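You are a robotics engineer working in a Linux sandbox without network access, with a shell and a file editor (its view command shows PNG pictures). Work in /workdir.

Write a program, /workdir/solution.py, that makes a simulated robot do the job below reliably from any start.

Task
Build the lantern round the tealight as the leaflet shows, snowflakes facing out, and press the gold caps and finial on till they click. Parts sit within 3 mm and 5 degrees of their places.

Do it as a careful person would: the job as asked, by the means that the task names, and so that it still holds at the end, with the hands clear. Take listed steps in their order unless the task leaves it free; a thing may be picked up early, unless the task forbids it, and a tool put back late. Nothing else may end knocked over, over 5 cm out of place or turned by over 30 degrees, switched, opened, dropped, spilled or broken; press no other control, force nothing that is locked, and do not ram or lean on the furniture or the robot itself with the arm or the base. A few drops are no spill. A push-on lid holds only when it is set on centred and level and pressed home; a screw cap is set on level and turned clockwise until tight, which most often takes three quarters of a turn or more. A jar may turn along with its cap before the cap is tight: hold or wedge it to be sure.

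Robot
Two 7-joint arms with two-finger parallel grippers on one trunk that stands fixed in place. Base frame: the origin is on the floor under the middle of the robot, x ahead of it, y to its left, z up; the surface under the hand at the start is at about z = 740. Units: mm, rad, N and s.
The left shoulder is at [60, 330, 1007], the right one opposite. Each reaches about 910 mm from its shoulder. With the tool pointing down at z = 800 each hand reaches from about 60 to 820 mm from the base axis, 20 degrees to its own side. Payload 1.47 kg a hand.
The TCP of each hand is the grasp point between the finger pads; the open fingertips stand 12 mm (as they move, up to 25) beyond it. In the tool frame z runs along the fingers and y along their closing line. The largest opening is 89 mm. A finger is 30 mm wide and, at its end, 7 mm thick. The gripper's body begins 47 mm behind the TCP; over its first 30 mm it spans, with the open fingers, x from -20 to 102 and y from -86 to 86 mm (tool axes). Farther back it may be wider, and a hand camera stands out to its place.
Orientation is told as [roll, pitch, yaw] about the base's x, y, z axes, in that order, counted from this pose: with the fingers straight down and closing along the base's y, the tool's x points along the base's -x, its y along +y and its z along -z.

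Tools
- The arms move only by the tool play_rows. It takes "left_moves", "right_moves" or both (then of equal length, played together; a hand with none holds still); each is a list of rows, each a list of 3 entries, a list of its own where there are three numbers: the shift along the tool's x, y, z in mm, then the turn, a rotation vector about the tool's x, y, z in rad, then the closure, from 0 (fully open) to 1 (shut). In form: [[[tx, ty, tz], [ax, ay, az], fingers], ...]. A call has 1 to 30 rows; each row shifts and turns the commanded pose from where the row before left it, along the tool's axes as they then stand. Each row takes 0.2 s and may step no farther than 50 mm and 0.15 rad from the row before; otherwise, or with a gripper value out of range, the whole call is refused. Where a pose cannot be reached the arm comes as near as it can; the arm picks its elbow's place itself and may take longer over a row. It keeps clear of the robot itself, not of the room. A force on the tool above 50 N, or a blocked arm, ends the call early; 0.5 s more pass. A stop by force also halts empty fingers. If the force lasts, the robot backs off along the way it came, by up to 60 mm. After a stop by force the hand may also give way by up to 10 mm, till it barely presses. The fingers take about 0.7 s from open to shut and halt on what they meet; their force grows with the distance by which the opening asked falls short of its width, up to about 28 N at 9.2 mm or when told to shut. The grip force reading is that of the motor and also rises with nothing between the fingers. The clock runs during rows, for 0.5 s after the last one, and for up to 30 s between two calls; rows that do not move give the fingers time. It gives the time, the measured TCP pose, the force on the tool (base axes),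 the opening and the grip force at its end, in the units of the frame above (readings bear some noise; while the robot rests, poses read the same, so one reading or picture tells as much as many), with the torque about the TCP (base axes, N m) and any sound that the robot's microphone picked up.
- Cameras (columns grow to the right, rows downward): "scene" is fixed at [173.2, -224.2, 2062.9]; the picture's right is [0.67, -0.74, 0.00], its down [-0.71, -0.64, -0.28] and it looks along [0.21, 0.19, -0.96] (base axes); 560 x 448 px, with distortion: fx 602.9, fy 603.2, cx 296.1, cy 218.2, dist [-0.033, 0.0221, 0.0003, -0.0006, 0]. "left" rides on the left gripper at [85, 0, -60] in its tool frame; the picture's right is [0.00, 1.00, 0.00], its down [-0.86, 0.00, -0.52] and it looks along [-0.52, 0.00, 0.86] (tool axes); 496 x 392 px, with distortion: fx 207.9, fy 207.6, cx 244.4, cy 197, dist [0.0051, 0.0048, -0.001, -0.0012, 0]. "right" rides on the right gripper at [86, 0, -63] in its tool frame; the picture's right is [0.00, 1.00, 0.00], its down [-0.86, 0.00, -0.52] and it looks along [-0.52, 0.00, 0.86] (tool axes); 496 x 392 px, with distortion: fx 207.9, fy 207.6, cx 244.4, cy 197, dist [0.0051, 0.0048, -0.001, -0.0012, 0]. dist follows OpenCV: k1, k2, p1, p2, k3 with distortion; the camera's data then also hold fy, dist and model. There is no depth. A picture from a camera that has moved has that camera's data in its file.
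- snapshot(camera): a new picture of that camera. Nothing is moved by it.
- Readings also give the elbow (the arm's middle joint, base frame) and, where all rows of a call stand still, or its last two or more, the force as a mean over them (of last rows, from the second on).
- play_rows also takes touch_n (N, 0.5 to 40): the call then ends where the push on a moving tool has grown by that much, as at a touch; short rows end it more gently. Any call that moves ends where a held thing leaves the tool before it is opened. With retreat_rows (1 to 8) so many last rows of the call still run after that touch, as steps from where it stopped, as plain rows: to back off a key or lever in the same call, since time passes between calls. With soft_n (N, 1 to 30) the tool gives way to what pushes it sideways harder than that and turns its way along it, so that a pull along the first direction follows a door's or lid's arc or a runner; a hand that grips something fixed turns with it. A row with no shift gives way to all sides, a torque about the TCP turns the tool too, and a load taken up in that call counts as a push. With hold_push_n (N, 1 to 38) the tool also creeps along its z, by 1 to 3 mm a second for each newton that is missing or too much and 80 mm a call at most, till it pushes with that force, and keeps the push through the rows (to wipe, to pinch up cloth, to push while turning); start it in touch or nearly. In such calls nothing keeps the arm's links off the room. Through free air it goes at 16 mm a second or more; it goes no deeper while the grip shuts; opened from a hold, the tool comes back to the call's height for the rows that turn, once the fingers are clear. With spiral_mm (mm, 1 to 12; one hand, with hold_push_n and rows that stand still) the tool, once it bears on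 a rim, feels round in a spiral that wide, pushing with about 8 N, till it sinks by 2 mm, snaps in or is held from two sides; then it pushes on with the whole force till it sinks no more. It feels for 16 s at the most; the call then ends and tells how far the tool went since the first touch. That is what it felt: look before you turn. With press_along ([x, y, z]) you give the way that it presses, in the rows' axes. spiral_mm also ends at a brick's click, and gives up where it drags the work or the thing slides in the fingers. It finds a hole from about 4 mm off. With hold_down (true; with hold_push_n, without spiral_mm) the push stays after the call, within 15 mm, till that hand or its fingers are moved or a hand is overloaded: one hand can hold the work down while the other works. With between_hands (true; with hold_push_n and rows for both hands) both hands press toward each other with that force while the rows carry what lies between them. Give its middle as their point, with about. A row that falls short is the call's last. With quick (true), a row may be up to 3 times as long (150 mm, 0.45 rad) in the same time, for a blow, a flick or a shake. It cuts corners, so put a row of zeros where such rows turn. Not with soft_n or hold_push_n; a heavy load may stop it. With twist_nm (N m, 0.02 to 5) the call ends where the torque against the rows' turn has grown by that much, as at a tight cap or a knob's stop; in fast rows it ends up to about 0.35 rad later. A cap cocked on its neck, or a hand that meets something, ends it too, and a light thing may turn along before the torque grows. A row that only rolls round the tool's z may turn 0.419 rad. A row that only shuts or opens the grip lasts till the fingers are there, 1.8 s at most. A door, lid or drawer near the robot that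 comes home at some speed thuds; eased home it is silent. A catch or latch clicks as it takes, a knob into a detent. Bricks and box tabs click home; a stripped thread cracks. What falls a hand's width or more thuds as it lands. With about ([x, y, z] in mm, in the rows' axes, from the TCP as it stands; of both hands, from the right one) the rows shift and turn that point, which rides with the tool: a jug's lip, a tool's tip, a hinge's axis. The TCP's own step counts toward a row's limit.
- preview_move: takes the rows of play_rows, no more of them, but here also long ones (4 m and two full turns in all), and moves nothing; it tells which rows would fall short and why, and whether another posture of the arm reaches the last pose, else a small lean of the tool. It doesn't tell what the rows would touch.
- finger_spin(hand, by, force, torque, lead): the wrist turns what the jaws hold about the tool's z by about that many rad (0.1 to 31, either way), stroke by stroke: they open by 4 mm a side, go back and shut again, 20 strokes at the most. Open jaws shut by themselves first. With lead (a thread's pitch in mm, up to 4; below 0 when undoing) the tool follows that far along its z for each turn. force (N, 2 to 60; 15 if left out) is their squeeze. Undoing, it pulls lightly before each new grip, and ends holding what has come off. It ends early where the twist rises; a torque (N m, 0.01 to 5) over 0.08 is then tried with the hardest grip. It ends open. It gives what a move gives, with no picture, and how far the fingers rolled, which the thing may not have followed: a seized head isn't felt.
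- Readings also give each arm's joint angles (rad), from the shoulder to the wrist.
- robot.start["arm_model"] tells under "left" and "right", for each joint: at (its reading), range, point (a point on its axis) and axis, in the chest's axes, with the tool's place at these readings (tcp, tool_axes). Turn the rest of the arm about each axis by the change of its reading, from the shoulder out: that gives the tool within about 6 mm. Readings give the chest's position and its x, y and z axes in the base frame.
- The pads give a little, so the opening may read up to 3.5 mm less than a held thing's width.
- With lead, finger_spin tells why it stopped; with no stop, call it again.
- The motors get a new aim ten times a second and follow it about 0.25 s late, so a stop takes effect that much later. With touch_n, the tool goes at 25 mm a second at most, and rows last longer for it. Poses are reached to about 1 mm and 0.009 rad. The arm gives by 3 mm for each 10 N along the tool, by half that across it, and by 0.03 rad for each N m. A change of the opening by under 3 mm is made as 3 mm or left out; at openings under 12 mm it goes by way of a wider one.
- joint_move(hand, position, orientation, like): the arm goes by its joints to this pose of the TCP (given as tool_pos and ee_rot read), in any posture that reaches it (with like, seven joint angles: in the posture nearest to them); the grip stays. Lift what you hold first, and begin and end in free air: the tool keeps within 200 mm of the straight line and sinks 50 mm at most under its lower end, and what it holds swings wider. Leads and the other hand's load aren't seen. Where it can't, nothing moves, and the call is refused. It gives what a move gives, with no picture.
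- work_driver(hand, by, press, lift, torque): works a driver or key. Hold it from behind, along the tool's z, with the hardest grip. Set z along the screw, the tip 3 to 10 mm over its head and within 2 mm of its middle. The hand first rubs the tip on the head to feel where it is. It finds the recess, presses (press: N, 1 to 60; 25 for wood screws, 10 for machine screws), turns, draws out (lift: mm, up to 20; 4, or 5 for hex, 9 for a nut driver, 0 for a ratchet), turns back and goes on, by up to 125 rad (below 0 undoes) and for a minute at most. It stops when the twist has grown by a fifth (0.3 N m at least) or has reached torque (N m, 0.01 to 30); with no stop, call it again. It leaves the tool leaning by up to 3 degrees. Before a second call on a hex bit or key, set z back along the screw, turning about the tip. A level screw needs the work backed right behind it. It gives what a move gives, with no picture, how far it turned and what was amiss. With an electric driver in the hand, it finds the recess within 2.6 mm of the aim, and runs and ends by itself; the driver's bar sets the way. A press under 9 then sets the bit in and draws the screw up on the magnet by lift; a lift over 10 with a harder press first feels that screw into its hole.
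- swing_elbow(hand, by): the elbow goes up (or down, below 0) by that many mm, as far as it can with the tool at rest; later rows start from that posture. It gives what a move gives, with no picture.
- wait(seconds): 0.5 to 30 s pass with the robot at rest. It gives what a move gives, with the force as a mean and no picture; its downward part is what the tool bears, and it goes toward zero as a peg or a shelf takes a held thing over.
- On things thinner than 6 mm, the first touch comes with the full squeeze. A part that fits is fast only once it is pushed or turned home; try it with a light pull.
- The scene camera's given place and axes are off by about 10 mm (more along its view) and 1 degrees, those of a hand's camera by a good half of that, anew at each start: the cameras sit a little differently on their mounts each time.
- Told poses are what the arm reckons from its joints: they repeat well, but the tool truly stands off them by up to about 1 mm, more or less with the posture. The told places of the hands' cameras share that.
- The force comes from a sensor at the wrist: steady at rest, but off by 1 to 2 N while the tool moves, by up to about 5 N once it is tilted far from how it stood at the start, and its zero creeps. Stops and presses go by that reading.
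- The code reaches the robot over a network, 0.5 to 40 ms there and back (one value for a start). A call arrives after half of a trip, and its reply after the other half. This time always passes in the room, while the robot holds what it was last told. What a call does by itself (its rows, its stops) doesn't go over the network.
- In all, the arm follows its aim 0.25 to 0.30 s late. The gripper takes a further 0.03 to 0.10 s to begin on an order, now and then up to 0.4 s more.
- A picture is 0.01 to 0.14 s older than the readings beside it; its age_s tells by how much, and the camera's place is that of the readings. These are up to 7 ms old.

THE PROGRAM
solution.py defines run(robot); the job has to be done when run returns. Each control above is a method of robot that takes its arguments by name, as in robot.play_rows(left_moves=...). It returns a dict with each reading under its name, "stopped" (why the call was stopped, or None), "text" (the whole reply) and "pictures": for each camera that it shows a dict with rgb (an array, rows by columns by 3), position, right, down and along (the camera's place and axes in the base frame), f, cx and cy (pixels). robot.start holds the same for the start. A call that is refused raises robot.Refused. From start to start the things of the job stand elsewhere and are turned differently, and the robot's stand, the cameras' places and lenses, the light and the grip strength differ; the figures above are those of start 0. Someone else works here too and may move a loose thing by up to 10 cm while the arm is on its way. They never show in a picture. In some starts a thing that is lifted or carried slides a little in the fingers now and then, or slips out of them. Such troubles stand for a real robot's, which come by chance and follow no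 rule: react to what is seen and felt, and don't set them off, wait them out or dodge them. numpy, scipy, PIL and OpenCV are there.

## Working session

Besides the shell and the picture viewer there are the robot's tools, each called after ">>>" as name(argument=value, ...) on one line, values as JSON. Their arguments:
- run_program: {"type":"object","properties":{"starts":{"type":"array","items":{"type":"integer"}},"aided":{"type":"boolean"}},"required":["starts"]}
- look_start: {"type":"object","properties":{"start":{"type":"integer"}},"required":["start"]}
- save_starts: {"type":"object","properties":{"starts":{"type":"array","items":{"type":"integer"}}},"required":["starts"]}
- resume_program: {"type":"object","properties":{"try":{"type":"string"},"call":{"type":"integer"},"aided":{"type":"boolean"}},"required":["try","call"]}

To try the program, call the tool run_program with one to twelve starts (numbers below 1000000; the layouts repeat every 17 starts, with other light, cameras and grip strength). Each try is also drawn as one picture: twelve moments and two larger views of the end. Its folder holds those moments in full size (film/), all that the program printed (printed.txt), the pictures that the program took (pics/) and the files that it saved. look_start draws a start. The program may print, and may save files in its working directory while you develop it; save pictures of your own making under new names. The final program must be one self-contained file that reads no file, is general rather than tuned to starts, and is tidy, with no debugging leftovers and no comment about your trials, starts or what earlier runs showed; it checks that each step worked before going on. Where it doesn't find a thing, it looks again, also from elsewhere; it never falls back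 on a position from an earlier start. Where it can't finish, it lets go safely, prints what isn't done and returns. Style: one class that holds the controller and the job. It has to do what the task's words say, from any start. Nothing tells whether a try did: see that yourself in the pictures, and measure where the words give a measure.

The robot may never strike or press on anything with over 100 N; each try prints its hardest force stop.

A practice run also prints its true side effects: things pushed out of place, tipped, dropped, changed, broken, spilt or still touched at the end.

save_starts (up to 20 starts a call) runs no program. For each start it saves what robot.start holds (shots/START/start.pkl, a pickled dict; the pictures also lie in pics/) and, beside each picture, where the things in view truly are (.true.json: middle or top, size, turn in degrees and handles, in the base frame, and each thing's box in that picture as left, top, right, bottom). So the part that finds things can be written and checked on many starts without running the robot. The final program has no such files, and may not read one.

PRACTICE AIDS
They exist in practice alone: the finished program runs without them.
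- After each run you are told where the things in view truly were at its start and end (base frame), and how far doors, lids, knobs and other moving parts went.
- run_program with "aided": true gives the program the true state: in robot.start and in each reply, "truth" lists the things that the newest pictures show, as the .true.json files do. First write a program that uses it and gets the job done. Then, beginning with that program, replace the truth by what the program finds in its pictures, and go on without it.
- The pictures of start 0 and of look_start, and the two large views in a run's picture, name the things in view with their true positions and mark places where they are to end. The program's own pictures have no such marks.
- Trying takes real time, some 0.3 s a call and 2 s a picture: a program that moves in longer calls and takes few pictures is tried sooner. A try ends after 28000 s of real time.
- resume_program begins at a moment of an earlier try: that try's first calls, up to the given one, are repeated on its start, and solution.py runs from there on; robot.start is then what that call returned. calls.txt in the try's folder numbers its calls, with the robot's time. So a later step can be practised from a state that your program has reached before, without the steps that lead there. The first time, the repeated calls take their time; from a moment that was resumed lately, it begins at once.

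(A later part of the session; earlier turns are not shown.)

```bash
cd /workdir && cat src/80_planning.py
```

```text
    # ------------------------------------------------------------ choosing grasps

    def rate(self, hand, part, tools, width, rise):
        """Costs of tool poses on a part, for coming along the fingers and for lifting it so high."""
        fixed = np.concatenate([self.things([part]), grown(self.other(hand).parked, 25)])
        cost = np.zeros(len(tools))
        closed, opened = hand_boxes(width + 3), hand_boxes(min(width + SPARE, WIDEST))
        near = np.minimum(8, lowest(tools[:, None] @ closed[[1, 6, -1]]) - self.mat.pose[2, 3])
        live = np.flatnonzero(near > 1.1)
        for boxes, lift, back in ([(closed[[2, 7]], 0, 0)] + [(opened, 0, back) for back in np.linspace(0, BACK, 5)]
                                  + [(closed, lift, 0) for lift in np.linspace(0, rise, int(rise / 15) + 2)]):
            moved = up(lift) @ withdrawn(part.kind, tools, back)
            near[live] = np.minimum(near[live], clearance(moved[live, None] @ boxes, fixed, 8))
            live = live[near[live] > 1.1]
            if len(boxes) > 2 and (lift, back) in ((0, 0), (0, BACK), (rise, 0)):
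                joints, strain = postures(hand.arm, moved[live])
                cost[live] += strain / 2 + abs(joints - self.reading(hand, "joint angles")).sum(1) / 40
                live = live[np.isfinite(strain)]
        result = np.full(len(tools), np.inf)
        result[live] = cost[live] + (8 - near[live]) / 5
        return result

    def rate_grasps(self, hand, part, places, rise):
        """Costs of each of a part's grasps at each of these poses of it."""
        kind = part.kind
        tools = places @ kind.tools[:, None]
        cost = np.zeros(tools.shape[:2])
        for width in np.unique(kind.widths):
            alike = np.broadcast_to(kind.widths[:, None] == width, cost.shape)
            cost[alike] = self.rate(hand, part, tools[alike], width, rise)
        return cost

    def blind(self, hand, part, tools):
        """At which of these tool poses something hides a part from the camera of the coming hand."""
        eyes = (withdrawn(part.kind, tools, BACK) @ inv(hand.camera.pose))[:, :3, 3]
        spots = (tools @ up(15))[:, :3, 3]
        lines = beam(eyes, spots + 0.12 * (eyes - spots), 6)
        return clearance(lines[:, None], self.things([part], furniture=False), 1) < 0

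    def best_goal(self, hand, goals, rise, extra=0.0):
        """Which of these poses the held part is best brought to; None if to none of them."""
        cost = extra + self.rate(hand, hand.part, goals @ inv(hand.hold), hand.width, rise)
        return cost.argmin() if np.isfinite(cost).any() else None

    def free_spots(self, part):
        """Free places on the mat that both arms reach well, the best first."""
        spots = apply(self.mat.pose, np.array(list(product(
            np.arange(-130, 131, 20), np.arange(-300, 301, 20), [MAT_THICKNESS]))))
        room = clearance((pose(spots) @ box(1, 1, (1, 60)))[:, None], self.things([part], furniture=False), 90)
        cost, chosen = norm(spots[:, :2] - (430, 0), axis=1) / 5 - room, []
        for _ in range(3):
            chosen.append(spots[cost.argmin()])
            cost[norm(spots - chosen[-1], axis=1) < 70] = np.inf
        return pose(chosen)

    def fit_together(self, kind, tool, width):
        """For each of a part's symmetries, which grasps leave room for a hand that has it by this tool pose."""
        other = np.concatenate([tool @ up(-back) @ hand_boxes(min(width + SPARE, WIDEST)) for back in (0, 25)])
        tools = kind.symmetry[:, None] @ kind.tools
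        fits = np.tile(kind.widths == kind.widths[0], (len(tools), 1))
        for back in (0, 25):
            fits[fits] = clearance((tools[fits] @ up(-back))[:, None] @ hand_boxes(kind.widths[0] + SPARE), other, 4) > 3
        return fits

    def onward(self, part, seat, detours):
        """For each hand and grasp, the cost of getting a part from there to its seat."""
        kind = part.kind
        goals = self.base.pose @ seat @ kind.symmetry
        cost = np.array([self.rate_grasps(hand, part, goals, kind.entry + HOVER).min(1) for hand in self.hands])
        if detours and kind is not PANEL:
            upright = self.free_spots(part)[0] @ round_about(8) @ kind.rests[0]
            staged = np.array([self.rate_grasps(hand, part, upright, LIFT).min(1) for hand in self.hands])
            cost = np.minimum(cost, np.minimum(8 + staged, 30))
        if detours and kind in PASSABLE:
            if kind.name not in self.pairs:
                self.pairs[kind.name] = [self.fit_together(kind, grasp.tool, grasp.width).any(0) for grasp in kind.grasps]
            for _ in range(3):
                passed = np.where(self.pairs[kind.name], (cost + kind.costs)[::-1, None], np.inf)
                cost = np.minimum(cost, 9 + passed.min(2))
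        return cost + kind.costs

    def choose(self, parts, seat):
        """The best hand, part and grasp for a seat, or None.

        Where no plain grasp leads straight there, detours count too, and fingers that come a
        little askew: the part lines up with them as they shut.
        """
        kind = parts[0].kind
        tips = (kind.tools @ up(fingertip(kind.widths) - 7))[:, None, None]
        for detours in (False, True):
            skews = np.array([0] + both(0.06, 0.12) * detours)
            shifts = kind.symmetry[:, None] @ tips @ pose(turn=np.outer(skews, (1, 0, 0))) @ inv(tips)
            shifts = shifts.reshape(len(tips), -1, 4, 4)
            onward, choices = self.onward(parts[0], seat, detours), []
            for hand, part in product(self.hands, parts):
                cost = (self.rate_grasps(hand, part, part.pose @ shifts, LIFT)
                        + np.tile(40 * abs(skews), len(kind.symmetry)) + onward[int(hand is self.hands[1]), :, None])
                cost[np.outer(kind.widths, np.tile(abs(skews), len(kind.symmetry))) > 3.5] = np.inf
                possible = np.isfinite(cost)
                tools = (part.pose @ shifts @ kind.tools[:, None])[possible]
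                cost[possible] += 4 * self.blind(hand, part, tools)
                for failed in self.failed_grasps if len(tools) else ():
                    distance, angle = apart(failed, tools)
                    cost[possible] += 6 * np.exp(-distance / 30 - angle / 0.5)
                grasp, shift = np.unravel_index(cost.argmin(), cost.shape)
                choices.append(Record(cost=cost[grasp, shift], hand=hand, part=part, shift=shifts[grasp, shift],
                                      hold=inv(kind.tools[grasp]), width=kind.widths[grasp]))
            choice = min(choices, key=lambda choice: choice.cost)
            if choice.cost < (np.inf if detours else 12):
                self.log("choice", kind.name, choice.hand.name, choice.cost, choice.part.pose[:3, 3], "z", (choice.part.pose @ choice.shift @ inv(choice.hold))[:3, 2], "detour" * detours)
                return choice
        return None

    def pushes(self, part):
        """Ways to push a part to where it has more room: a cost, the shut fingers' start, and their shift."""
        kind, steps = part.kind, np.arange(0, 131, 10)
        middle, points = apply(part.pose, kind.middle), apply(part.pose, kind.shape.points)
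        leans = pose(turn=[(0, 0, 0)] + [turn[:3, 0] * lean for turn in round_about(4) for lean in (0.3, 0.6)])
        turns = (leans[:, None] @ round_about(4) @ DOWN @ up(-fingertip(0))).reshape(-1, 4, 4)
        shut = hand_boxes(0)
        turns = up(-lowest(turns[:, None] @ shut[[1, 2, 6, 7]])) @ turns
        others = np.concatenate([self.things([part], furniture=False), self.clutter])
        others = others[len(self.holders) * (kind is ROOF):]
        for heading in round_about(16):
            way, side = heading[:3, 0], heading[:3, 1]
            slid = (pose(np.outer(steps, way) + (0, 0, 1)) @ part.pose)[:, None] @ kind.boxes
            gaps = clearance(slid, np.concatenate([others, self.mat.pose @ MAT.boxes]))
            gain = clearance(slid, others, 30 + kind.radius) - steps * (0.1 + 0.1 * way[0])
            safe = self.on_mat(middle + np.outer(steps, way), -30) | (way[0] > -0.1 and not self.on_mat(middle))
            length = steps[np.where(np.cumprod(gaps > min(gaps[0], 0) - 3) * safe, gain, -np.inf).argmax()]
            behind = min(points[abs((points - middle) @ side) < 12], key=lambda point: point @ way)
            spot = middle + way * ((behind - middle) @ way - 22)
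            spot[2] = max(behind[2] - 7, self.ground(spot) + 1.5)
            tools = pose(spot) @ heading @ turns
            coming = np.concatenate([tools[:, None] @ up(-back) @ shut for back in (0, 20, 40)], 1)
            tools = tools[clearance(coming, part.pose @ kind.boxes) > 2]
            for hand in self.hands if length and len(tools) else ():
                line = pose(np.outer(np.linspace(0, length + 15, 8), way))[:, None] @ tools
                cost = self.rate(hand, part, line.reshape(-1, 4, 4), 0, 15).reshape(8, -1).max(0)
                cost += 3 * (1 + tools[:, 2, 2]) + abs(tools[:, :3, 0] @ way) - gain[steps == length] / 6
                yield cost.min() + self.chance.random(), hand, tools[cost.argmin()], way * (length + 15)

    def meeting(self, giver, hold):
        """A pose of the held part in mid air at which the other hand can take it in that hold."""
        taker = self.other(giver)
        fingers = [inv(giver.hold)[:3, 2], inv(hold)[:3, 2]][::1 if giver is self.hands[0] else -1]
        above, left = -unit(fingers[0] + fingers[1]), unit(fingers[1] - fingers[0])
        level = pose(turn=Rotation.from_matrix([np.cross(left, above), left, above]).as_rotvec())
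        places = np.array([pose((x, y, z)) @ yawed(yaw) @ pitched(pitch) @ pose(turn=(roll, 0, 0))
                           for x, y, z, yaw, pitch, roll in product(
                               (380, 480), (-80, 80), (960, 1040), (-1, -0.5, 0, 0.5, 1), (-1, -0.5, 0), (-0.4, 0, 0.4))])
        places = places @ level @ pose(-giver.part.kind.middle)
        cost, bodies = 0, []
        for hand, held in ((giver, giver.hold), (taker, hold)):
            cost += postures(hand.arm, places @ inv(held) @ up(-BACK))[1]
            joints, strain = postures(hand.arm, places @ inv(held))
            bodies.append(arm_boxes(hand.arm, joints, self.carried(hand)))
            cost += strain + abs(joints - self.reading(hand, "joint angles")).sum(1) / 10
            cost += np.where(clearance(bodies[-1], self.things(), 30) > 25, 0, np.inf)
        for first, second in (bodies, bodies[::-1]):
            cost += np.where(clearance(first[:, -2:], second, 40) > 35, 0, np.inf)
        return places[cost.argmin()] if np.isfinite(cost).any() else None
```

```bash
cd /workdir && cat src/85_skills.py src/99_run.py
```

```text
    # ------------------------------------------------------------ taking and setting down

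    def sight_part(self, hand, part, shift, turn, enough):
        """Corrects a part's pose by a picture from the hand that goes for it; tells whether it may be there."""
        before = part.pose
        sights = self.refine(part, [self.look(hand)], shift, turn, (5, 3, 2, 2))
        distance, angle = apart(before @ pose(part.kind.middle), part.pose @ pose(part.kind.middle))
        self.log("sight", part.kind.name, hand.name, support(sights), len(sights[0].support), distance, angle, sights=sights)
        hidden, share = len(sights[0].support) < 12, support(sights)
        if hidden or share < 0.4:
            part.pose = before
        return hidden or (share > enough and distance < (10 if share > 0.65 else 5))

    def grasp(self, hand, part, hold, width, shift=(2, 2, 0.4), turn=(0.003, 0.003, 0.04), enough=0.45):
        """Brings the fingers round a part and shuts them; tells whether it was still there to be had.

        Fingers that touch down early take the part as it is, if enough of it is between them.
        """
        self.set_fingers(hand, width + SPARE)
        self.travel(hand, withdrawn(part.kind, part.pose @ inv(hold), BACK))
        if not self.sight_part(hand, part, shift, turn, enough):
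            return False
        tool = part.pose @ inv(hold)
        if not self.move(hand, [withdrawn(part.kind, tool, BACK - 8), tool], 5, touch_n=5):
            hold = inv(withdrawn(part.kind, tool, apart(tool, self.tool(hand))[0] + 1.5)) @ part.pose
            self.log("short", (inv(tool) @ self.tool(hand))[:3, 3])
        depth = fingertip(width) - apply(hold, part.kind.shape.points)[:, 2].min()
        if (apart(part.pose @ inv(hold), tool)[0] < np.clip(depth, 0.1, 8) and self.sight_part(
                hand, part, np.multiply(shift, 0.4), np.multiply(turn, 0.4), enough / 2)):
            self.settle(hand, part.pose @ inv(hold), within=0.7)
            if depth < 2:
                hold = up(-self.feel_ground(hand, width)) @ hold
            found = self.set_fingers(hand, 0)
            self.log("width", found)
            if max(width - 2.5, 0.7) < found < width + 1.5:
                hand.part, hand.hold, hand.width = part, hold, width
                return True
        self.failed_grasps.append(tool)
        self.back_off(hand, part.kind, width)
        return False

    def feel_ground(self, hand, width):
        """Goes so deep that the fingertips will brush the ground as they shut; returns how far it went."""
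        start = hand.aim
        self.move(hand, [start @ up(10)], 1, touch_n=3)
        self.move(hand, [self.tool(hand) @ up(fingertip(WIDEST) - fingertip(width) + 0.8)])
        self.log("felt", (inv(start) @ hand.aim)[2, 3])
        return (inv(start) @ hand.aim)[2, 3]

    def back_off(self, hand, kind, width):
        """Opens the fingers and draws them back, or up if they meet something."""
        self.set_fingers(hand, width + SPARE)
        raised = up(2) @ hand.aim
        if not self.move(hand, [withdrawn(kind, raised, distance) for distance in (2, BACK)], 5, touch_n=8):
            self.log("back off stopped", self.reading(hand, "wrist_force"))
            self.move(hand, [up(BACK) @ hand.aim], 5, touch_n=12)

    def release(self, hand):
        part, hand.part = hand.part, None
        part.pose = self.tool(hand) @ hand.hold
        self.back_off(hand, part.kind, hand.width)

    def pick(self, choice):
        """Takes a part where it rests and lifts it."""
        hand, part = choice.hand, choice.part
        hold = choice.hold @ inv(choice.shift)
        self.make_room(hand, [part.pose @ inv(hold)])
        if not self.grasp(hand, part, hold, choice.width):
            self.lose(part)
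            raise Trouble(f"the {part.kind.name} was not where it had been seen")
        hand.hold, self.failed_grasps = hand.hold @ choice.shift, []
        self.move(hand, [up(LIFT) @ hand.aim], 8)

    def set_down(self, hand, tilts):
        """Sets the held part on a free spot of the mat, tilted by one of these angles; tells whether it could.

        A tilted part is laid with its top toward the robot; it finds its own rest, and has to be looked for.
        """
        part, kind = hand.part, hand.part.kind
        turns = (round_about(12)[:, None, None] @ pitched(tilts)[:, None] @ kind.symmetry).reshape(-1, 4, 4)
        foot = (turns[:, 2, :3] @ kind.shape.points.T).min(1)
        fingers = np.concatenate([hand_boxes(hand.width + more) for more in (3, SPARE)])
        gap = np.maximum(0, foot + 1.2 - lowest((turns @ inv(hand.hold))[:, None] @ fingers))
        cost = gap / 2 + 3 * np.arccos(turns[:, 2, 2].clip(-1, 1)) + 3 * turns[:, 0, 2]
        cost += np.where(gap < 15 * np.any(tilts) + 0.01, self.chance.random(len(gap)), np.inf)
        spots = self.free_spots(part)
        goals = (spots[:, None] @ up(gap - foot) @ turns).reshape(-1, 4, 4)
        best = self.best_goal(hand, goals, LIFT, np.tile(cost, len(spots)))
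        if best is None:
            return False
        tool = goals[best] @ inv(hand.hold)
        self.make_room(hand, [tool])
        self.travel(hand, up(LIFT) @ tool)
        self.measure(hand, [self.look(hand)])
        self.move(hand, [up(10) @ goals[best] @ inv(hand.hold)], 10)
        self.lower(hand, 13, 1, 3)
        self.log("set down", goals[best][:3, 3], goals[best][:3, 2], self.height(hand, goals[best]))
        self.release(hand)
        part.pose = goals[best]
        if part.pose[2, 2] < 0.999:
            self.lose(part)
        return True

    def let_go(self, hand):
        """Leaves whatever the fingers hold on a free spot of the mat; returns that spot."""
        spot = self.free_spots(hand.part)[0]
        self.move(hand, [up(40) @ hand.aim], 8, touch_n=8)
        self.travel(hand, spot @ up(150) @ yawed(np.pi) @ DOWN)
        self.lower(hand, 120, 5, 3)
        self.set_fingers(hand, WIDEST)
        hand.part = None
        self.move(hand, [up(60) @ hand.aim], 8)
        return spot[:3, 3]

    def nudge(self, part):
        """Pushes a part that cannot be taken hold of with shut fingertips; it then has to be looked for."""
        cost, hand, tool, shift = min(self.pushes(part), key=lambda push: push[0], default=[np.inf] * 4)
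        if np.isfinite(cost):
            self.log("nudge", hand.name, cost, apply(part.pose, part.kind.middle), shift, tool[:3, 2])
            self.set_fingers(hand, 0)
            self.make_room(hand, [tool, pose(shift) @ tool])
            self.travel(hand, tool @ up(-25))
            if self.move(hand, [tool], 4, touch_n=4) and part.kind is PANEL:
                self.lower(hand, 3, 1, 2)
            self.move(hand, [pose(shift) @ hand.aim], 5, touch_n=9)
            self.move(hand, [pose(-5 * unit(shift)) @ hand.aim @ up(-back) for back in (1, 25)], 8)
            part.pose = pose(shift) @ part.pose
        self.lose(part)
        raise Trouble(f"a {part.kind.name} cannot be taken hold of where it is seen")

    def hand_over(self, giver, seat):
        """Passes the held part to the other hand, in a grasp that brings it nearer to its seat."""
        taker, part, kind = self.other(giver), giver.part, giver.part.kind
        if kind not in PASSABLE:
            return False
        cost = self.onward(part, seat, True)[int(taker is self.hands[1])]
        cost = np.where(self.fit_together(kind, inv(giver.hold), giver.width), cost, np.inf).ravel()
        holds = inv(kind.symmetry[:, None] @ kind.tools).reshape(-1, 4, 4)
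        for grasp in cost.argsort()[:min(12, np.isfinite(cost).sum())]:
            place = self.meeting(giver, holds[grasp])
            if place is not None:
                break
        else:
            return False
        self.log("hand over", giver.name, cost[grasp], place[:3, 3], place[:3, 2])
        tool = place @ inv(giver.hold)
        self.make_room(giver, [tool])
        self.travel(giver, tool)
        self.measure(giver, self.views_of_load(giver, [tool], apply(place, kind.middle), kind is PANEL))
        part.pose = self.tool(giver) @ giver.hold
        if not self.grasp(taker, part, holds[grasp], kind.widths[0], 1.5, 0.015, 0.25):
            raise Trouble(f"the {taker.name} hand missed the {kind.name}")
        self.release(giver)
        return True

    # ------------------------------------------------------------ building

    def observe(self, hand, tools, target):
        """Sets the other hand where it sees a point from the side while this one works there."""
        watcher = self.other(hand)
        joints = postures(hand.arm, np.array(tools))[0]
        busy = arm_boxes(hand.arm, joints, self.carried(hand)).reshape(-1, 4, 4)
        covers = box_planes(np.concatenate([self.things(), self.body(hand, load=False)]))
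        spots, joints, cost = self.viewpoints(watcher, target, (230, 300), (-1.1, -0.75, 0.75, 1.1))
        eyes = (spots @ inv(watcher.camera.pose))[:, :3, 3]
        across = abs(unit(eyes - target) @ hand.aim[:3, 1])
        cost = (cost / 3 - 4 * np.minimum(across, 0.8) + norm(eyes - target, axis=1) / 150
                + abs(joints - self.reading(watcher, "joint angles")).sum(1) / 12)
        clear = clearance(arm_boxes(watcher.arm, joints, self.carried(watcher)), busy, 40) > 35
        order = [i for i in cost.argsort()
                 if clear[i] and across[i] > 0.35 and not blocked(target[None], eyes[i], covers)[0]]
        for i in order[:4]:
            with suppress(Trouble):
                self.travel(watcher, spots[i])
                return True
        self.make_room(hand, tools)
        return False

    def views_of_load(self, hand, tools, target, watched):
        """Pictures of a held part by its own hand and, if it is to be watched, by the other."""
        watching = watched and self.observe(hand, tools, target)
        return [self.look(each) for each in [hand] + [self.other(hand)] * watching]

    def fit_lantern(self, views, chains):
        """Fits the base and what sits on it to the views, from poses round about if need be.

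        Returns the base's pose and its support; the lantern as it is known follows that pose.
        """
        def trial(start, reaches):
            base.prior = start
            for each in sum(chains, [base]):
                each.pose = each.prior
            fit(sights, reaches)
            return support(sights), base.pose

        for again in (True, True, True, False):
            base, sights = link(EYE, (1.5, 1.5, 0.6), (0.002, 0.002, 0.01)), []
            for view, chain in zip(views, chains):
                sights.append(self.sight(view, BASE.rods, chain + [base], [self.base]))
                sights += [self.sight(view, part.kind.shape, chain + [base, link(part.seat)], [part])
                           for part in self.parts if part.seat is not None and part.kind is not PANEL]
            share, found = trial(self.base.pose, (5, 3, 2, 2))
            self.log("lantern", share, (found - self.base.pose)[:3, 3], round(turn_of(inv(self.base.pose) @ found)[2] * 1000), sights=sights if share < 0.7 else None)
            if share > 0.68 or not again:
                break
            starts = [self.base.pose @ pose((x, y, 0), (0, 0, yaw))
                      for x, y, yaw in product((0, 6, -6), (0, 6, -6), (0, 0.1, -0.1))]
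            better, other = max((trial(start, (9, 6, 4, 3, 2)) for start in starts), key=lambda each: each[0])
            if better < share + 0.04:
                share, found = trial(found, (3, 2))
                break
            self.follow(other)
        if share > 0.55:
            self.follow(found)
        return found, share

    def measure(self, hand, views, final=True, placing=False):
        """Fits the lantern and the held part to the views; returns the base's pose as this hand has it."""
        kind, tool = hand.part.kind, self.tool(hand)
        chains = [[hand.camera, link(inv(tool))] if view.hand is hand else world_chain(view, 1.0) for view in views]
        base, standing = self.fit_lantern(views, chains) if placing else (None, 0)
        pads = up(fingertip(hand.width) - 8) @ pitched(np.arctan2(-tool[2, 0], -tool[2, 2]))
        sights = [self.sight(view, kind.shape, [link(chained(chain) @ tool)], [hand.part])
                  for view, chain in zip(views, chains)]

        def trial(hold, shift, turn, reaches):
            grip = [link(pads, (shift, 0.3, shift), (0.005, turn, 0.005)), link(inv(pads) @ hold)]
            for sight in sights:
                sight.chain[1:] = grip
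            fit(sights, reaches)
            slid, turned = apart(pads, chained(grip) @ inv(hand.hold) @ pads)
            doubt = 0.07 * np.tanh(slid / 2.5) + 0.1 * np.tanh(turned / 0.05)
            return Record(share=support(sights), merit=support(sights) - doubt, hold=chained(grip))

        trials = [trial(pads @ pose((x, 0, z), (0, turn, 0)) @ inv(pads) @ hand.hold, 1.8, 0.01 + abs(turn) / 3, (5, 3))
                  for x, z, turn in product([0] + both(4, 8), (0, 4, 8, 12, 17), [0] + both(0.08, 0.22))
                  if turn == 0 or abs(x) + z < 9]
        trials = [trial(each.hold, 0.7, 0.015, (3, 2, 2)) for each in sorted(trials, key=lambda each: -each.merit)[:3]]
        best = max([trial(hand.hold, 0.5, 0.01, (5, 3, 2, 2))] + trials, key=lambda each: each.merit)
        change = inv(pads) @ best.hold @ inv(hand.hold) @ pads
        first = trial(hand.hold, 0.5, 0.01, (5, 3, 2, 2)).share; trial(best.hold, 0.005, 0.0001, (2,))
        self.log("measure", len(views), first, best.share, "SLID" * int(norm(change[:3, 3]) > 2.5), "grip", change[::2, 3], round(turn_of(change)[1] * 1000), sights=sights)
        moved = norm(apply(best.hold, kind.shape.points) - apply(hand.hold, kind.shape.points), axis=1).max()
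        sure = moved < 2.5 and best.share > kind.seen - 0.1
        if sure or final:
            hand.hold = best.hold
        return Record(base=base, sure=sure and standing > 0.6)

    def lower(self, hand, depth, stride, push):
        """Goes straight down till the hand pushes that hard; tells whether it went all the way."""
        return self.move(hand, [up(-depth) @ hand.aim], stride, touch_n=push)

    def height(self, hand, goal):
        """How far the held part is over its goal."""
        return (self.tool(hand) @ hand.hold - goal)[2, 3]

    def enter(self, hand, goal, patient):
        """Feels for the way in, always at the likeliest spot that no touch has ruled out."""
        kind, rim = hand.part.kind, 0
        spots = np.array(list(product(np.arange(-4, 4.1, 0.5), np.arange(-4, 4.1, 0.5), [0])))
        chance = np.exp(-norm(spots, axis=1) ** 2 / 3)
        fits = norm(spots[:, None] - spots, axis=2) < kind.play
        for attempt in range(8 if patient else 3):
            mouth = pose(spots[(fits @ chance).argmax()] + (0, 0, kind.entry + rim + 2.5)) @ goal @ inv(hand.hold)
            self.move(hand, [up(0.5 if attempt else HOVER - 3) @ mouth], 8)
            if attempt or self.move(hand, [mouth], 2.5, touch_n=3.5):
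                self.settle(hand, mouth, hand.hold[:3, 3])
                self.lower(hand, min(kind.entry, 7) + rim + 2.5, 1, 3.5)
            offset = (self.tool(hand) @ hand.hold - goal)[:3, 3] - (0, 0, kind.entry)
            self.log("entered", offset, self.reading(hand, "wrist_force"))
            if offset[2] < -3:
                return True
            chance[norm((spots - offset)[:, :2], axis=1) < kind.play] *= 0.15
            rim = max(0, offset[2])
            self.move(hand, [up(3) @ hand.aim])
            if rim > 2.5 and not patient:
                break
        return False

    def slide_home(self, hand, goal):
        """Slides a part that has found its way in down to its seat; tells whether it got there.

        A panel may have slid along the fingers unseen, and so arrives early.
        """
        for push in (4, 9):
            if self.height(hand, goal) > 12:
                self.lower(hand, self.height(hand, goal) - 5, 5, push + 3)
            if self.height(hand, goal) < 18:
                self.lower(hand, max(self.height(hand, goal), 0) + 3, 1, push)
            self.log("seated", self.height(hand, goal), self.reading(hand, "wrist_force"), (self.tool(hand) @ hand.hold - goal)[:2, 3])
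            if self.height(hand, goal) < 2.8:
                return True
        return self.height(hand, goal) < 16 and hand.part.kind in (POST, PANEL)

    def press(self, hand, forces, clicks):
        """Presses straight down, harder step by step, till there are more clicks than these."""
        def push(force):
            self.move(hand, [hand.aim] * 5, hold_push_n=force, press_along=(-hand.aim[2, :3]).tolist())
            hand.aim = self.tool(hand)
            self.log("press", force, hand.aim[2, 3], self.reading(hand, "wrist_force"), self.state.get("heard"))

        for force in forces:
            if self.clicks == clicks:
                push(force)
        push(1.5)

    def press_home(self, part, clicks):
        """Presses a cap or the finial from above with shut fingertips, till there are more clicks than these."""
        kind = part.kind
        tools = np.concatenate([part.pose @ kind.symmetry @ press.tool for press in kind.presses])
        cost = np.array([self.rate(hand, part, tools, 0, 12) for hand in self.hands])
        cost += 2 * np.repeat([press.cost for press in kind.presses], len(kind.symmetry))
        for _ in range(2):
            if self.clicks > clicks or not np.isfinite(cost.min()):
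                return
            which, best = np.unravel_index(cost.argmin(), cost.shape)
            hand, tool = self.hands[which], tools[best]
            self.log("press home", hand.name, cost.min(), tool[:3, 2])
            cost[which, apart(tool, tools)[1] < 0.6] += 3
            self.set_fingers(hand, 0)
            self.make_room(hand, [tool])
            self.travel(hand, up(12) @ tool)
            self.settle(hand, up(12) @ tool)
            if not self.lower(hand, 16, 2, 3):
                self.press(hand, (15, 22, 29, 34, 38, 38), clicks)
            self.move(hand, [up(15) @ hand.aim], 5)

    def place(self, hand, seat):
        """Brings the held part down on its seat and lets go of it.

        The other hand looks on if the part's own hand is not sure of it; that sees a panel only edge on.
        """
        part, kind, clicks = hand.part, hand.part.kind, self.clicks
        for watched in (kind is PANEL, True):
            home = self.base.pose @ seat @ inv(hand.hold)
            hover = up(kind.entry + HOVER) @ home
            tools = [hover, home, withdrawn(kind, home, BACK)]
            self.make_room(hand, tools)
            self.travel(hand, hover)
            foot = apply(self.base.pose @ seat, (0, 0, kind.entry + HOVER))
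            seen = self.measure(hand, self.views_of_load(hand, tools, foot, watched), watched, True)
            goal = seen.base @ seat
            if (seen.sure or watched) and self.best_goal(hand, goal[None], kind.entry) is not None:
                if self.enter(hand, goal, watched):
                    break
        else:
            raise Trouble(f"the {kind.name} does not find its way in")
        if kind in (CAP, FINIAL):
            self.press(hand, (8, 15), clicks)
        elif not self.slide_home(hand, goal):
            self.move(hand, [up(kind.entry + HOVER - self.height(hand, goal)) @ hand.aim], 8)
            raise Trouble(f"the {kind.name} does not go home")
        self.release(hand)
        if kind in (CAP, FINIAL) and self.clicks == clicks:
            part.pose = goal
            self.press_home(part, clicks)
            if self.clicks == clicks:
                self.lose(part)
                raise Trouble(f"the {kind.name} does not click")
        part.seat, part.pose = seat, self.base.pose @ seat

    def follow(self, base):
        """Moves the lantern, as it is known, level to where its base was seen."""
        shift = (base - self.base.pose)[:3, 3] * (1, 1, 0)
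        moved = pose(shift) @ self.base.pose @ yawed(turn_of(inv(self.base.pose) @ base)[2])
        for part in self.parts:
            if part.seat is not None:
                part.pose = moved @ part.seat

    def filled(self, kind, seat):
        return any(part.kind is kind and part.seat is not None and norm((part.seat - seat)[:3, 3]) < 5
                   for part in self.parts)

    def advance(self, kind, seat):
        """Takes the next step toward getting a part of this kind onto a seat."""
        hand = next((hand for hand in self.hands if hand.part), None)
        if hand:
            best = self.best_goal(hand, self.base.pose @ seat @ kind.symmetry, kind.entry + HOVER)
            if best is not None:
                hand.hold = hand.hold @ inv(kind.symmetry[best])
                self.place(hand, seat)
            elif not ((kind is not PANEL and self.set_down(hand, [0])) or self.hand_over(hand, seat)
                      or self.set_down(hand, np.radians([15, 30, 90, 105]))):
                raise Trouble(f"the {kind.name} cannot be set down as it is held")
        elif self.loose(kind) and self.last_seen is None:
            fallen = [part for part in self.loose(kind) if kind in (POST, PANEL) and part.pose[2, 2] < 0.99]
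            choice = self.choose(fallen or self.loose(kind), seat)
            if choice:
                self.pick(choice)
            else:
                self.nudge((fallen or self.loose(kind))[-1])
        else:
            self.search(kind)
            if not (self.loose(kind) or self.filled(kind, seat)):
                raise Trouble(f"no {kind.name} is to be found")

    def install(self, kind, seat):
        """Gets a part of this kind onto a seat, going on from whatever each step has left."""
        troubles = []
        for _ in range(30):
            if self.filled(kind, seat):
                return
            try:
                self.advance(kind, seat)
            except Trouble as trouble:
                self.log("TROUBLE", trouble)
                troubles.append(str(trouble))
                if troubles.count(str(trouble)) > 2 + 2 * ("seen" in str(trouble)):
                    raise
        raise Trouble(f"the {kind.name} cannot be brought to its place")

    def pull_base(self):
        """Slides the base a little nearer, by a rod, if it stands far out or has a part close behind it."""
        base, middle = self.base, self.base.pose[:3, 3]
        behind = pose(middle) @ box((40, 170), 110, 40)
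        if middle[0] < FAR and not within(np.array([part.pose[:3, 3] for part in self.parts]), [behind]).any():
            return
        shifts = pose(np.outer(np.arange(12, 39, 2), (-1, 0, 0)))
        swept = (shifts @ pose(middle) @ box((-100, 0), 66, (2, 30)))[:, None]
        shifts = shifts[clearance(swept, self.things([base])) > 0]
        places = base.pose @ BASE.symmetry
        cost = np.array([self.rate_grasps(hand, base, places, 0) + BASE.costs[:, None] for hand in self.hands])
        cost += 2 * abs((places @ BASE.tools[:, None])[..., 1, 1]) + (places @ BASE.tools[:, None])[..., 0, 3] / 100
        which, grasp, place = np.unravel_index(cost.argmin(), cost.shape)
        hand, hold = self.hands[which], inv(BASE.symmetry[place] @ BASE.tools[grasp])
        if len(shifts) and np.isfinite(cost.min()):
            self.make_room(hand, shifts @ base.pose @ inv(hold))
            level = base.pose
            if self.grasp(hand, base, hold, BASE.widths[grasp]):
                self.move(hand, [shifts[-1] @ hand.aim], 3, touch_n=15)
                self.release(hand)
            base.pose, moved = level, base.pose
            self.follow(moved)
            self.view_lantern()

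    def view_lantern(self):
        """Looks at the lantern from all round to find afresh where it stands; returns the pictures."""
        views = self.look_closer(apply(self.base.pose, (0, 0, 70)), (230, 270))
        if not views or self.fit_lantern(views, [world_chain(view) for view in views])[1] < 0.5:
            raise Trouble("the lantern is not where it stood")
        return views

    def inspect(self, kind):
        """Checks by sight that the parts of a kind sit on their seats, and forgets those that do not."""
        views = self.view_lantern()
        for part in [part for part in self.parts if part.kind is kind and part.seat is not None]:
            known = self.parts
            self.parts = [other for other in known if other is not part]
            if self.at_seat(kind, part.seat, views, 0.45):
                self.parts = known
            else:
                self.last_seen = apply(part.pose, kind.middle)

    def build(self):
        if len(self.loose(TEALIGHT)):
            self.pull_base()
        for kind, seats in STEPS:
            for _ in range(3):
                if all(self.filled(kind, seat) for seat in seats):
                    break
                for seat in sorted(seats, key=lambda seat: -(self.base.pose @ seat)[0, 3]):
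                    self.install(kind, seat)
                    self.checkpoint(kind.name)
                self.inspect(kind)
            if not all(self.filled(kind, seat) for seat in seats):
                raise Trouble(f"a {kind.name} does not stay on its seat")

    def stand_clear(self):
        """Sets down what is still held, and takes both hands away."""
        for hand in self.hands:
            with suppress(Trouble):
                if hand.part and not (self.set_down(hand, [0]) or self.set_down(hand, np.radians([15, 90, 180]))):
                    self.let_go(hand)
        for hand in self.hands:
            with suppress(Trouble):
                self.park(hand)

    def run(self):
        try:
            if not self.base:
                self.take_stock(self.calibrate())
                self.checkpoint("stock")
            self.build()
            print("The lantern is built.")
        except (Trouble, self.robot.Refused) as trouble:
            left = [kind.name for kind, seats in STEPS for seat in seats if not self.filled(kind, seat)]
            print(f"Not finished: {trouble}. Not in place: {', '.join(left)}.")
        self.stand_clear()

def run(robot):
    LanternBuilder(robot).run()
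```

```bash
cd /workdir && cat dev/devlib.py dev/full.py dev/yaw.py dev/ck.py dev/rep.sh dev/mk.sh dev/ed.py; ls runs 2>/dev/null | tail -5; ls
```

```text
import pickle,os,time as _time,traceback
np.set_printoptions(precision=1,suppress=True,linewidth=200)
_KINDS={k.name:k for k in (MAT,BASE,TEALIGHT,POST,PANEL,FRAME,CAP,ROOF,FINIAL)}
class _P(pickle.Pickler):
    def persistent_id(s,o):
        if isinstance(o,Record) and any(o is k for k in _KINDS.values()): return o.name
class _U(pickle.Unpickler):
    def persistent_load(s,p): return _KINDS[p]
class Proxy:
    def __init__(s,r,b): s.r=r; s.b=b; s.n=0; s.start=r.start; s.Refused=r.Refused; s.f=open('trace.txt','w')
    def __getattr__(s,name):
        fn=getattr(s.r,name)
        def call(**k):
            s.n+=1; r=fn(**k); s.last=r; s.b.note(r)
            h='left' if 'left_moves' in k or k.get('hand')=='left' else 'right'
            extra={a:v for a,v in k.items() if not a.endswith('_moves')}
            if name=='snapshot': s.f.write(f"{s.n} snap {k['camera']}\n")
            elif h+'_tool_pos' in r:
                s.f.write(f"{s.n} t{r['time']:.1f} {name} {h} {len(k.get(h+'_moves',[]))} {extra} {r[h+'_tool_pos']} F{r[h+'_wrist_force']} w{r[h+'_grip_width']} {r['stopped'] or ''} {r.get('sound') or ''}\n")
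            s.f.flush(); return r
        return call
def _drawn(sights,half=75,sc=2,tag=''):
    v=sights[0].view; U=[];S=[]
    for s in sights:
        T=chained(s.chain); sh=outline(v,s.shape,T,s.covers)
        U.append(project(v,apply(T,s.shape.points[sh]))); sup=getattr(s,'support',[])
        S.append(sup if len(sup)==len(sh) else np.full(len(sh),2))
    s=sights[0]; P=project(v,apply(chained(s.chain),s.shape.points)); c=(P.min(0)+P.max(0))/2
    half=int(np.clip((P.max(0)-P.min(0)).max()*0.5+25,50,190)); sc=300/(2*half)
    c=np.clip(np.round(c),0,[495,391]).astype(int); U=np.vstack(U); S=np.hstack(S)
    im=np.pad((255*v.image.clip(0,1)**(0.75/2.2)).astype(np.uint8),((half,half),(half,half),(0,0)))[c[1]:c[1]+2*half,c[0]:c[0]+2*half]
    im=cv2.resize(im,(300,300),interpolation=cv2.INTER_CUBIC)
    for u,ok in zip((U-c+half+0.5)*sc-0.5,S):
        if abs(u).max()<999: cv2.circle(im,tuple(np.round(u*16).astype(int).tolist()),12,[(255,0,0),(0,255,0),(255,255,0)][int(ok)],-1,cv2.LINE_AA,4)
    cv2.putText(im,str(tag),(4,14),0,0.45,(255,255,0),1)
    return im
class Dev(LanternBuilder):
    def __init__(s,r):
        s.truth={}; s.logf=open('log.txt','w'); s.t0=_time.time(); s.k=0
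        for d in ('ck','ov','vw'): os.makedirs(d,exist_ok=True)
        p=Proxy(r,s)
        if r.start['time']>0:
            d=_U(open(open('/workdir/dev/resume.txt').read().strip(),'rb')).load()
            p.n=d.pop('calls'); s.__dict__.update(d); s.robot=p; s.state=r.start; s.resumed=True
        else:
            super().__init__(p); s.note(r.start); s.resumed=False
    def note(s,r):
        for t in r.get('truth') or []:
            s.truth[(t['name'],)+tuple(np.round(np.array(t['centre'])/12))]=t
    def dump(s):
        d={k:v for k,v in s.__dict__.items() if k not in('robot','logf','t0','resumed')}; d['calls']=s.robot.n
        d['state']={k:v for k,v in s.state.items() if k!='pictures'}
        return d
    def checkpoint(s,tag):
        _P(open(f'ck/{s.robot.n}.pkl','wb')).dump(s.dump()); s.log('== CK',tag,f"t{s.state['time']:.0f} real{_time.time()-s.t0:.0f}")
    def look(s,hand):
        v=super().look(hand); v.n=s.robot.n; d=s.dump()
        d={k:x for k,x in d.items() if k not in('views','truth')}
        _P(open(f'vw/{v.n}.pkl','wb')).dump(dict(b=d,hand=hand.name,pic=s.robot.last['pictures'][hand.name],truth=s.robot.last.get('truth')))
        return v
    def log(s,*a,sights=None):
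        s.logf.write(f'{s.robot.n} '+' '.join(f'{x:.2f}' if isinstance(x,float) else str(x) for x in a)+'\n'); s.logf.flush()
        if sights:
            for v in {id(x.view):x.view for x in sights}.values():
                s.k+=1; cv2.imwrite(f'ov/{v.n:04d}_{s.k}.png',_drawn([x for x in sights if x.view is v],tag=f'{v.n} {a[0]} {v.hand.name}')[...,::-1])
def run(robot):
    b=Dev(robot)
    try: b.run()
    except Exception: b.log(traceback.format_exc()); raise
    b.log('END',f"t{b.state['time']:.0f} real{_time.time()-b.t0:.0f}")
from ck import *
import sys,re
def stages(run):
    L=open(rundir(run)+'/log.txt').read().splitlines(); out=[]; last=None
    for i,l in enumerate(L):
        if '== CK' in l: last=l.split()[3]
        if ' at seat ' in l and last and last!='stock':
            n=int(l.split()[0])
            if int(L[[j for j in range(i) if '== CK' in L[j]][-1]].split()[0])>n-12 and (not out or out[-1][1]!=n): out.append((last,n))
    return out
for run in sys.argv[1:]:
    fs=sorted(int(f.split('/')[-1][:-4]) for f in glob.glob(rundir(run)+'/vw/*.pkl')); s=run[-2:]+' '
    for tag,n in stages(run):
        if tag=='tealight': continue
        nx=[f for f in fs if f<=n][-3:]; b,_=vw(run,nx[-1]); V=[vw(run,f,b)[1] for f in nx]; b.log=lambda *a,**k:0
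        b.fit_lantern(V,[world_chain(v) for v in V]); ys=[]
        for p in sorted([p for p in b.parts if p.kind is POST],key=lambda p:tuple(p.seat[:2,3].round())):
            P=p.pose; best=[]
            for y in (-0.1,0,0.1):
                p.pose=P@yawed(y); S=b.refine(p,V,(0.6,0.6,0.5),(0.004,0.004,0.08),(3,2,2,2)); best.append((support(S),np.degrees(turn_of(inv(P)@p.pose)[2])))
            p.pose=P; ys.append('%+.0f'%max(best)[1])
        s+=f' {tag[:4]}:'+','.join(ys)
    print(s)
from data import *
import data
load('devlib.py','truth.py'); globals().update({k:v for k,v in G.items() if not k.startswith('__')})
class NoRobot:
    n=0
    def snapshot(s,camera): return {'pictures':{camera:s.pic}}
def _mk(d):
    b=LanternBuilder.__new__(LanternBuilder); b.__dict__.update(d); b.robot=NoRobot(); b.log=lambda *a,**k:print(*a); return b
def rundir(run): return (glob.glob(f'/workdir/runs/{run}') or sorted(glob.glob(f'/workdir/runs/{run}*')))[-1]
def ck(run,n): return _mk(G['_U'](open(f'{rundir(run)}/ck/{n}.pkl','rb')).load())
def vw(run,n,b=None):
    d=G['_U'](open(f'{rundir(run)}/vw/{n}.pkl','rb')).load()
    if b is None: b=_mk(d['b'])
    keep=b.state; b.state=d['b']['state']; b.robot.pic=d['pic']; v=b.look(b.hands[d['hand']=='right']); v.rgb=d['pic']['rgb']; v.truth=d['truth']; v.n=n; b.state=keep
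    return b,v
#!/bin/sh
# rep.sh RUN: troubles of each start of a run
for d in /workdir/runs/$1_*; do echo "== $(basename $d) $(tail -1 $d/printed.txt | cut -c1-100)"; grep -E "TROUBLE|SLID|short|back off|END|Error|DROPPED|GAVE|nudge|felt|press home|hand over|set down" $d/log.txt | cut -c1-${2:-70} | tr '\n' ';' | sed 's/TROUBLE/!/g'; echo; done
#!/bin/sh
# mk.sh [dev file ...]: builds solution.py from src, with dev files appended
cd /workdir; cat src/*.py > solution.py
for f in "$@"; do cat dev/$f >> solution.py; done
python -c "import ast;ast.parse(open('solution.py').read())" && wc -l solution.py
def sub(f,a,b):
    import glob
    f=f if '/' in f else glob.glob(f'/workdir/src/{f}*')[0]
    s=open(f).read(); assert s.count(a)==1,(f,a,s.count(a)); open(f,'w').write(s.replace(a,b))
027_start43
027_start44
027_start45
028_start41
029_start41
bak
dev
mont.py
pics
runs
shots
solution.py
src
start0
tab.py
```

```bash
cd /workdir && cat dev/fall.py dev/mv.py dev/t41.py dev/drops.py dev/t.py
```

```text
# fall.py RUN call:kind...: replays the search after a drop from the saved views
import os
from ck import *
import sys,time
np.set_printoptions(precision=1)
run=sys.argv[1]
fs=sorted(int(f.split('/')[-1][:-4]) for f in glob.glob(rundir(run)+'/vw/*.pkl'))
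F=os.environ.get('F','')
for arg in sys.argv[2:]:
    n,name=arg.split(':'); n=int(n); kind=G['_KINDS'][{'frame':'crown frame'}.get(name,name)]
    nx=[f for f in fs if f>n]
    b,_=vw(run,nx[3]); V=[vw(run,f,b)[1] for f in nx[:4]]
    W=[vw(run,f,b)[1] for f in nx[4:8]]
    def over(part,*a):
        m=apply(part.pose,kind.middle); w=[v for v in b.nearest(W,m,4) if norm(v.tool[:3,3]-m)<220]
        return w if len(w)>2 else V
    b.look_over=over; b.look_closer=lambda *a:V; b.pairs={}
    L=[]; b.log=lambda *a,**k:L.append(a)
    A=[inv(chained(world_chain(v))) for v in V]; D=[unit(a[:3,:3]@(0,-.2,.98)) for a in A]
    spot=np.linalg.solve(sum(np.eye(3)-np.outer(d,d) for d in D),sum((np.eye(3)-np.outer(d,d))@a[:3,3] for a,d in zip(A,D)))
    t=time.time(); k=len(b.parts); b.search_views(kind,V,b.area(None if '-w' in F else spot))
    sc=[a[2] for a in L if a[0]=='identify'][-1]
    print('==',arg,f'{time.time()-t:.0f}s',[(apply(p.pose,kind.middle),p.pose[:3,2],p.pose[:3,1],p.seat is not None) for p in b.parts[k:]],sc)
    if '-v' in F:
      for a in L:
        if a[0]=='identify': print('  ',a[1],*a[2:4],end=';')
        elif a[0] in('at seat','found','green'): print('  ',*a)
      print()
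    if '-c' in F and b.parts[k:] and b.parts[-1].seat is None:
        seat=[s for s in SEATS[kind.name] if not b.filled(kind,s)][0]; b.log=lambda *a,**k:print(*a)
        if not b.choose(b.parts[-1:],seat):
            for c,h,tool,sh in sorted(b.pushes(b.parts[-1]),key=lambda p:p[0])[:3]: print('push',round(c,1),h.name,sh,tool[:3,2])
# mv.py RUN a b [cols] [kind]: montage of the saved views in a call range (with unexplained colours of a kind tinted)
from ck import *
import sys
run,a,z=sys.argv[1],int(sys.argv[2]),int(sys.argv[3]); cols=int(sys.argv[4]) if len(sys.argv)>4 else 4
fs=[n for n in sorted(int(f.split('/')[-1][:-4]) for f in glob.glob(rundir(run)+'/vw/*.pkl')) if a<=n<=z]
ims=[]
for n in fs:
    b,v=vw(run,n); im=(255*(v.rgb/255)**0.8).astype(np.uint8)
    if len(sys.argv)>5:
        kind=G['_KINDS'][sys.argv[5]]; u=b.unexplained([v],kind)[0].colours
        im[np.isin(u,kind.colours)]=(255,0,255); im[u==HIDDEN]//=3
    cv2.putText(im,str(n),(4,18),0,0.6,(255,255,0),2); ims.append(cv2.resize(im,None,fx=.75,fy=.75,interpolation=cv2.INTER_AREA))
ims+=[ims[0]*0]*(-len(ims)%cols)
cv2.imwrite('/workdir/pics/a.png',np.vstack([np.hstack(ims[i:i+cols]) for i in range(0,len(ims),cols)])[...,::-1])
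def run(robot):
    b=Dev.__new__(Dev); b.truth={}; b.logf=open('log.txt','w'); b.t0=_time.time(); b.k=0
    for d in ('ck','ov','vw'): os.makedirs(d,exist_ok=True)
    d=_U(open('/workdir/runs/027_start41/vw/308.pkl','rb')).load()['b']; d.pop('calls'); b.__dict__.update(d); b.robot=Proxy(robot,b); b.state=robot.start
    def caps(tag):
        r=robot.snapshot(camera='right')
        print(tag,b.state.get('heard'),b.state['right_tool_pos'],b.state['right_wrist_force'],[(t['centre'],t['yaw'],t.get('tilt')) for t in r.get('truth') or [] if ('cap' in t['name'] or 'frame' in t['name']) and t['centre'][2]>850])
    hand=b.hands[1]; hand.aim=b.tool(hand); part=hand.part; caps('start')
    hand.part=None
    b.set_fingers(hand,22); caps('open')
    b.set_fingers(hand,30); caps('open')
    b.move(hand,[up(50)@hand.aim],5); caps('up')
    part.pose=b.base.pose@SEATS['cap'][0]; print(part.pose[:3,3])
    b.press_home(part,b.clicks); caps('pressed')
    print(open('log.txt').read())
DROP={'tealight':1,'post':1,'panel':2,'crown frame':1,'cap':2,'roof':1,'finial':1}
class Dropper(Dev):
    def move(s,hand,path,stride=45.0,**g):
        if not hasattr(s,'todo'):
            s.todo=dict(DROP); s.rng=np.random.default_rng(int(abs(s.hands[0].camera.pose[0,3])*1e6)%100000); s.armed=True
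        p=hand.part
        if p and s.armed and s.todo.get(p.kind.name,0)>0 and stride==45.0 and len(path)>4 and not s.other(hand).part:
            s.todo[p.kind.name]-=1; s.armed=False
            k=int(s.rng.integers(1,len(path)+2))
            poses=[hand.aim]+list(path[:k])+[path[min(k,len(path)-1)]]*0
            Dev.move(s,hand,list(path[:max(1,k-1)]))
            hand.closure=1-(hand.width+8)/WIDEST
            Dev.move(s,hand,[hand.aim]*3); hand.closure=1.0
            s.log('DROPPED',p.kind.name,apply(s.tool(hand)@hand.hold,p.kind.middle))
            return Dev.move(s,hand,[hand.aim]*3)
        return Dev.move(s,hand,path,stride,**g)
    def install(s,kind,seat):
        s.armed=True
        try: Dev.install(s,kind,seat)
        except Trouble as t:
            s.log('GAVE UP',t); s.stand_clear(); raise
def run(robot):
    b=Dropper(robot)
    try: b.run()
    except Exception: b.log(traceback.format_exc()); raise
    b.log('END',f"t{b.state['time']:.0f} real{_time.time()-b.t0:.0f}")
from plan import *
def stage(b,upto):
    for kind,seats in STEPS:
        if kind is upto: break
        for p,s in zip(b.loose(kind),seats): p.seat=s; p.pose=b.base.pose@s
if __name__=='__main__':
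  for k in (0,6):
    b,r=world(k); stage(b,CAP); b.log=lambda *a,**k:0
    for h in b.hands: b.park(h)
    caps=b.loose(CAP); print([ (p.pose[:3,3],p.pose[:3,2]) for p in caps])
    seats=STEPS[4][1]
    part=caps[0]
    tilt=np.degrees(np.arccos(-CAP.tools[:,2,2]))
    for s in seats:
        t=time.time(); c=b.onward(part,s,False)
        print((b.base.pose@s)[:3,3],[sorted(set(np.round(tilt[np.isfinite(x)]).astype(int).tolist())) for x in c],time.time()-t)
```

```bash
cd /workdir/dev && time python yaw.py 027_start36 027_start37 027_start38 027_start39 027_start40 027_start41 027_start42 027_start43 027_start44 027_start45 2>&1 | tail -12; ls ../runs/027_start40
```

```text
36  post:+0,+0,+0,+0 pane:+1,-0,+0,-1 crow:+2,-2,+0,+2 cap:+2,-2,+0,-2 roof:+1,-1,+1,-0 fini:+0,+6,-0,-1
37  post:+1,-0,-0,+0 pane:-5,+1,-0,-4 crow:+2,+1,-0,-4 cap:-0,+1,-0,-4 roof:+1,+1,-0,-4 fini:-7,-2,+0,-4
38  post:-0,+1,+1,+0 pane:-4,+1,+1,-0 crow:-6,+2,-3,+2 cap:-2,+2,+3,+0 roof:-3,+6,+2,-0 fini:-4,-8,+1,-0
39  post:+0,-1,-1,+0 pane:-1,+1,-4,+0 crow:+1,+2,-3,+6 cap:-2,-2,-3,+8 roof:-0,-0,-2,+0 fini:+1,+6,-3,+6
40  post:+1,+0,-0,-0 pane:-0,+0,+1,+7 crow:+5,+5,+1,+6 cap:-2,-5,+1,+6 roof:+1,-0,+1,+7 fini:-0,+0,-0,+6
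41  post:+0,+0,+0,+0 pane:-3,+3,-0,-1 crow:+2,+1,-1,-0 cap:-5,+1,-3,-1 roof:-3,+7,-0,-1 fini:-3,+6,+0,-1
42  post:+0,-0,+0,-0 pane:-1,+1,-0,-0 crow:+1,+2,+1,+8 cap:-1,+1,-1,+4 roof:-1,+1,+0,-0 fini:-1,+1,+0,-0
43  post:+0,-0,-0,-0 pane:+1,+4,-1,-1 crow:-1,-0,-1,-0 cap:-0,-1,-2,+1 roof:+2,-2,-2,-1 fini:+0,-1,-3,-1
44  post:+0,-1,+0,-0 pane:+0,-2,-5,+0 crow:+1,-2,-5,+0 cap:+0,-2,-5,+1 roof:+0,-2,+6,+2 fini:-1,-2,+6,+2
45  post:+0,-0,+0,+0 pane:-1,-1,-2,+1 crow:+1,-1,-3,+6 cap:+1,-0,-3,-0 roof:-1,-4,-2,+0 fini:-1,-1,-1,+0
calls.txt
ck
film
film.png
log.txt
ov
pics
printed.txt
solution.py
trace.txt
vw
real	0m48.626s
user	1m10.613s
sys	0m0.230s
```

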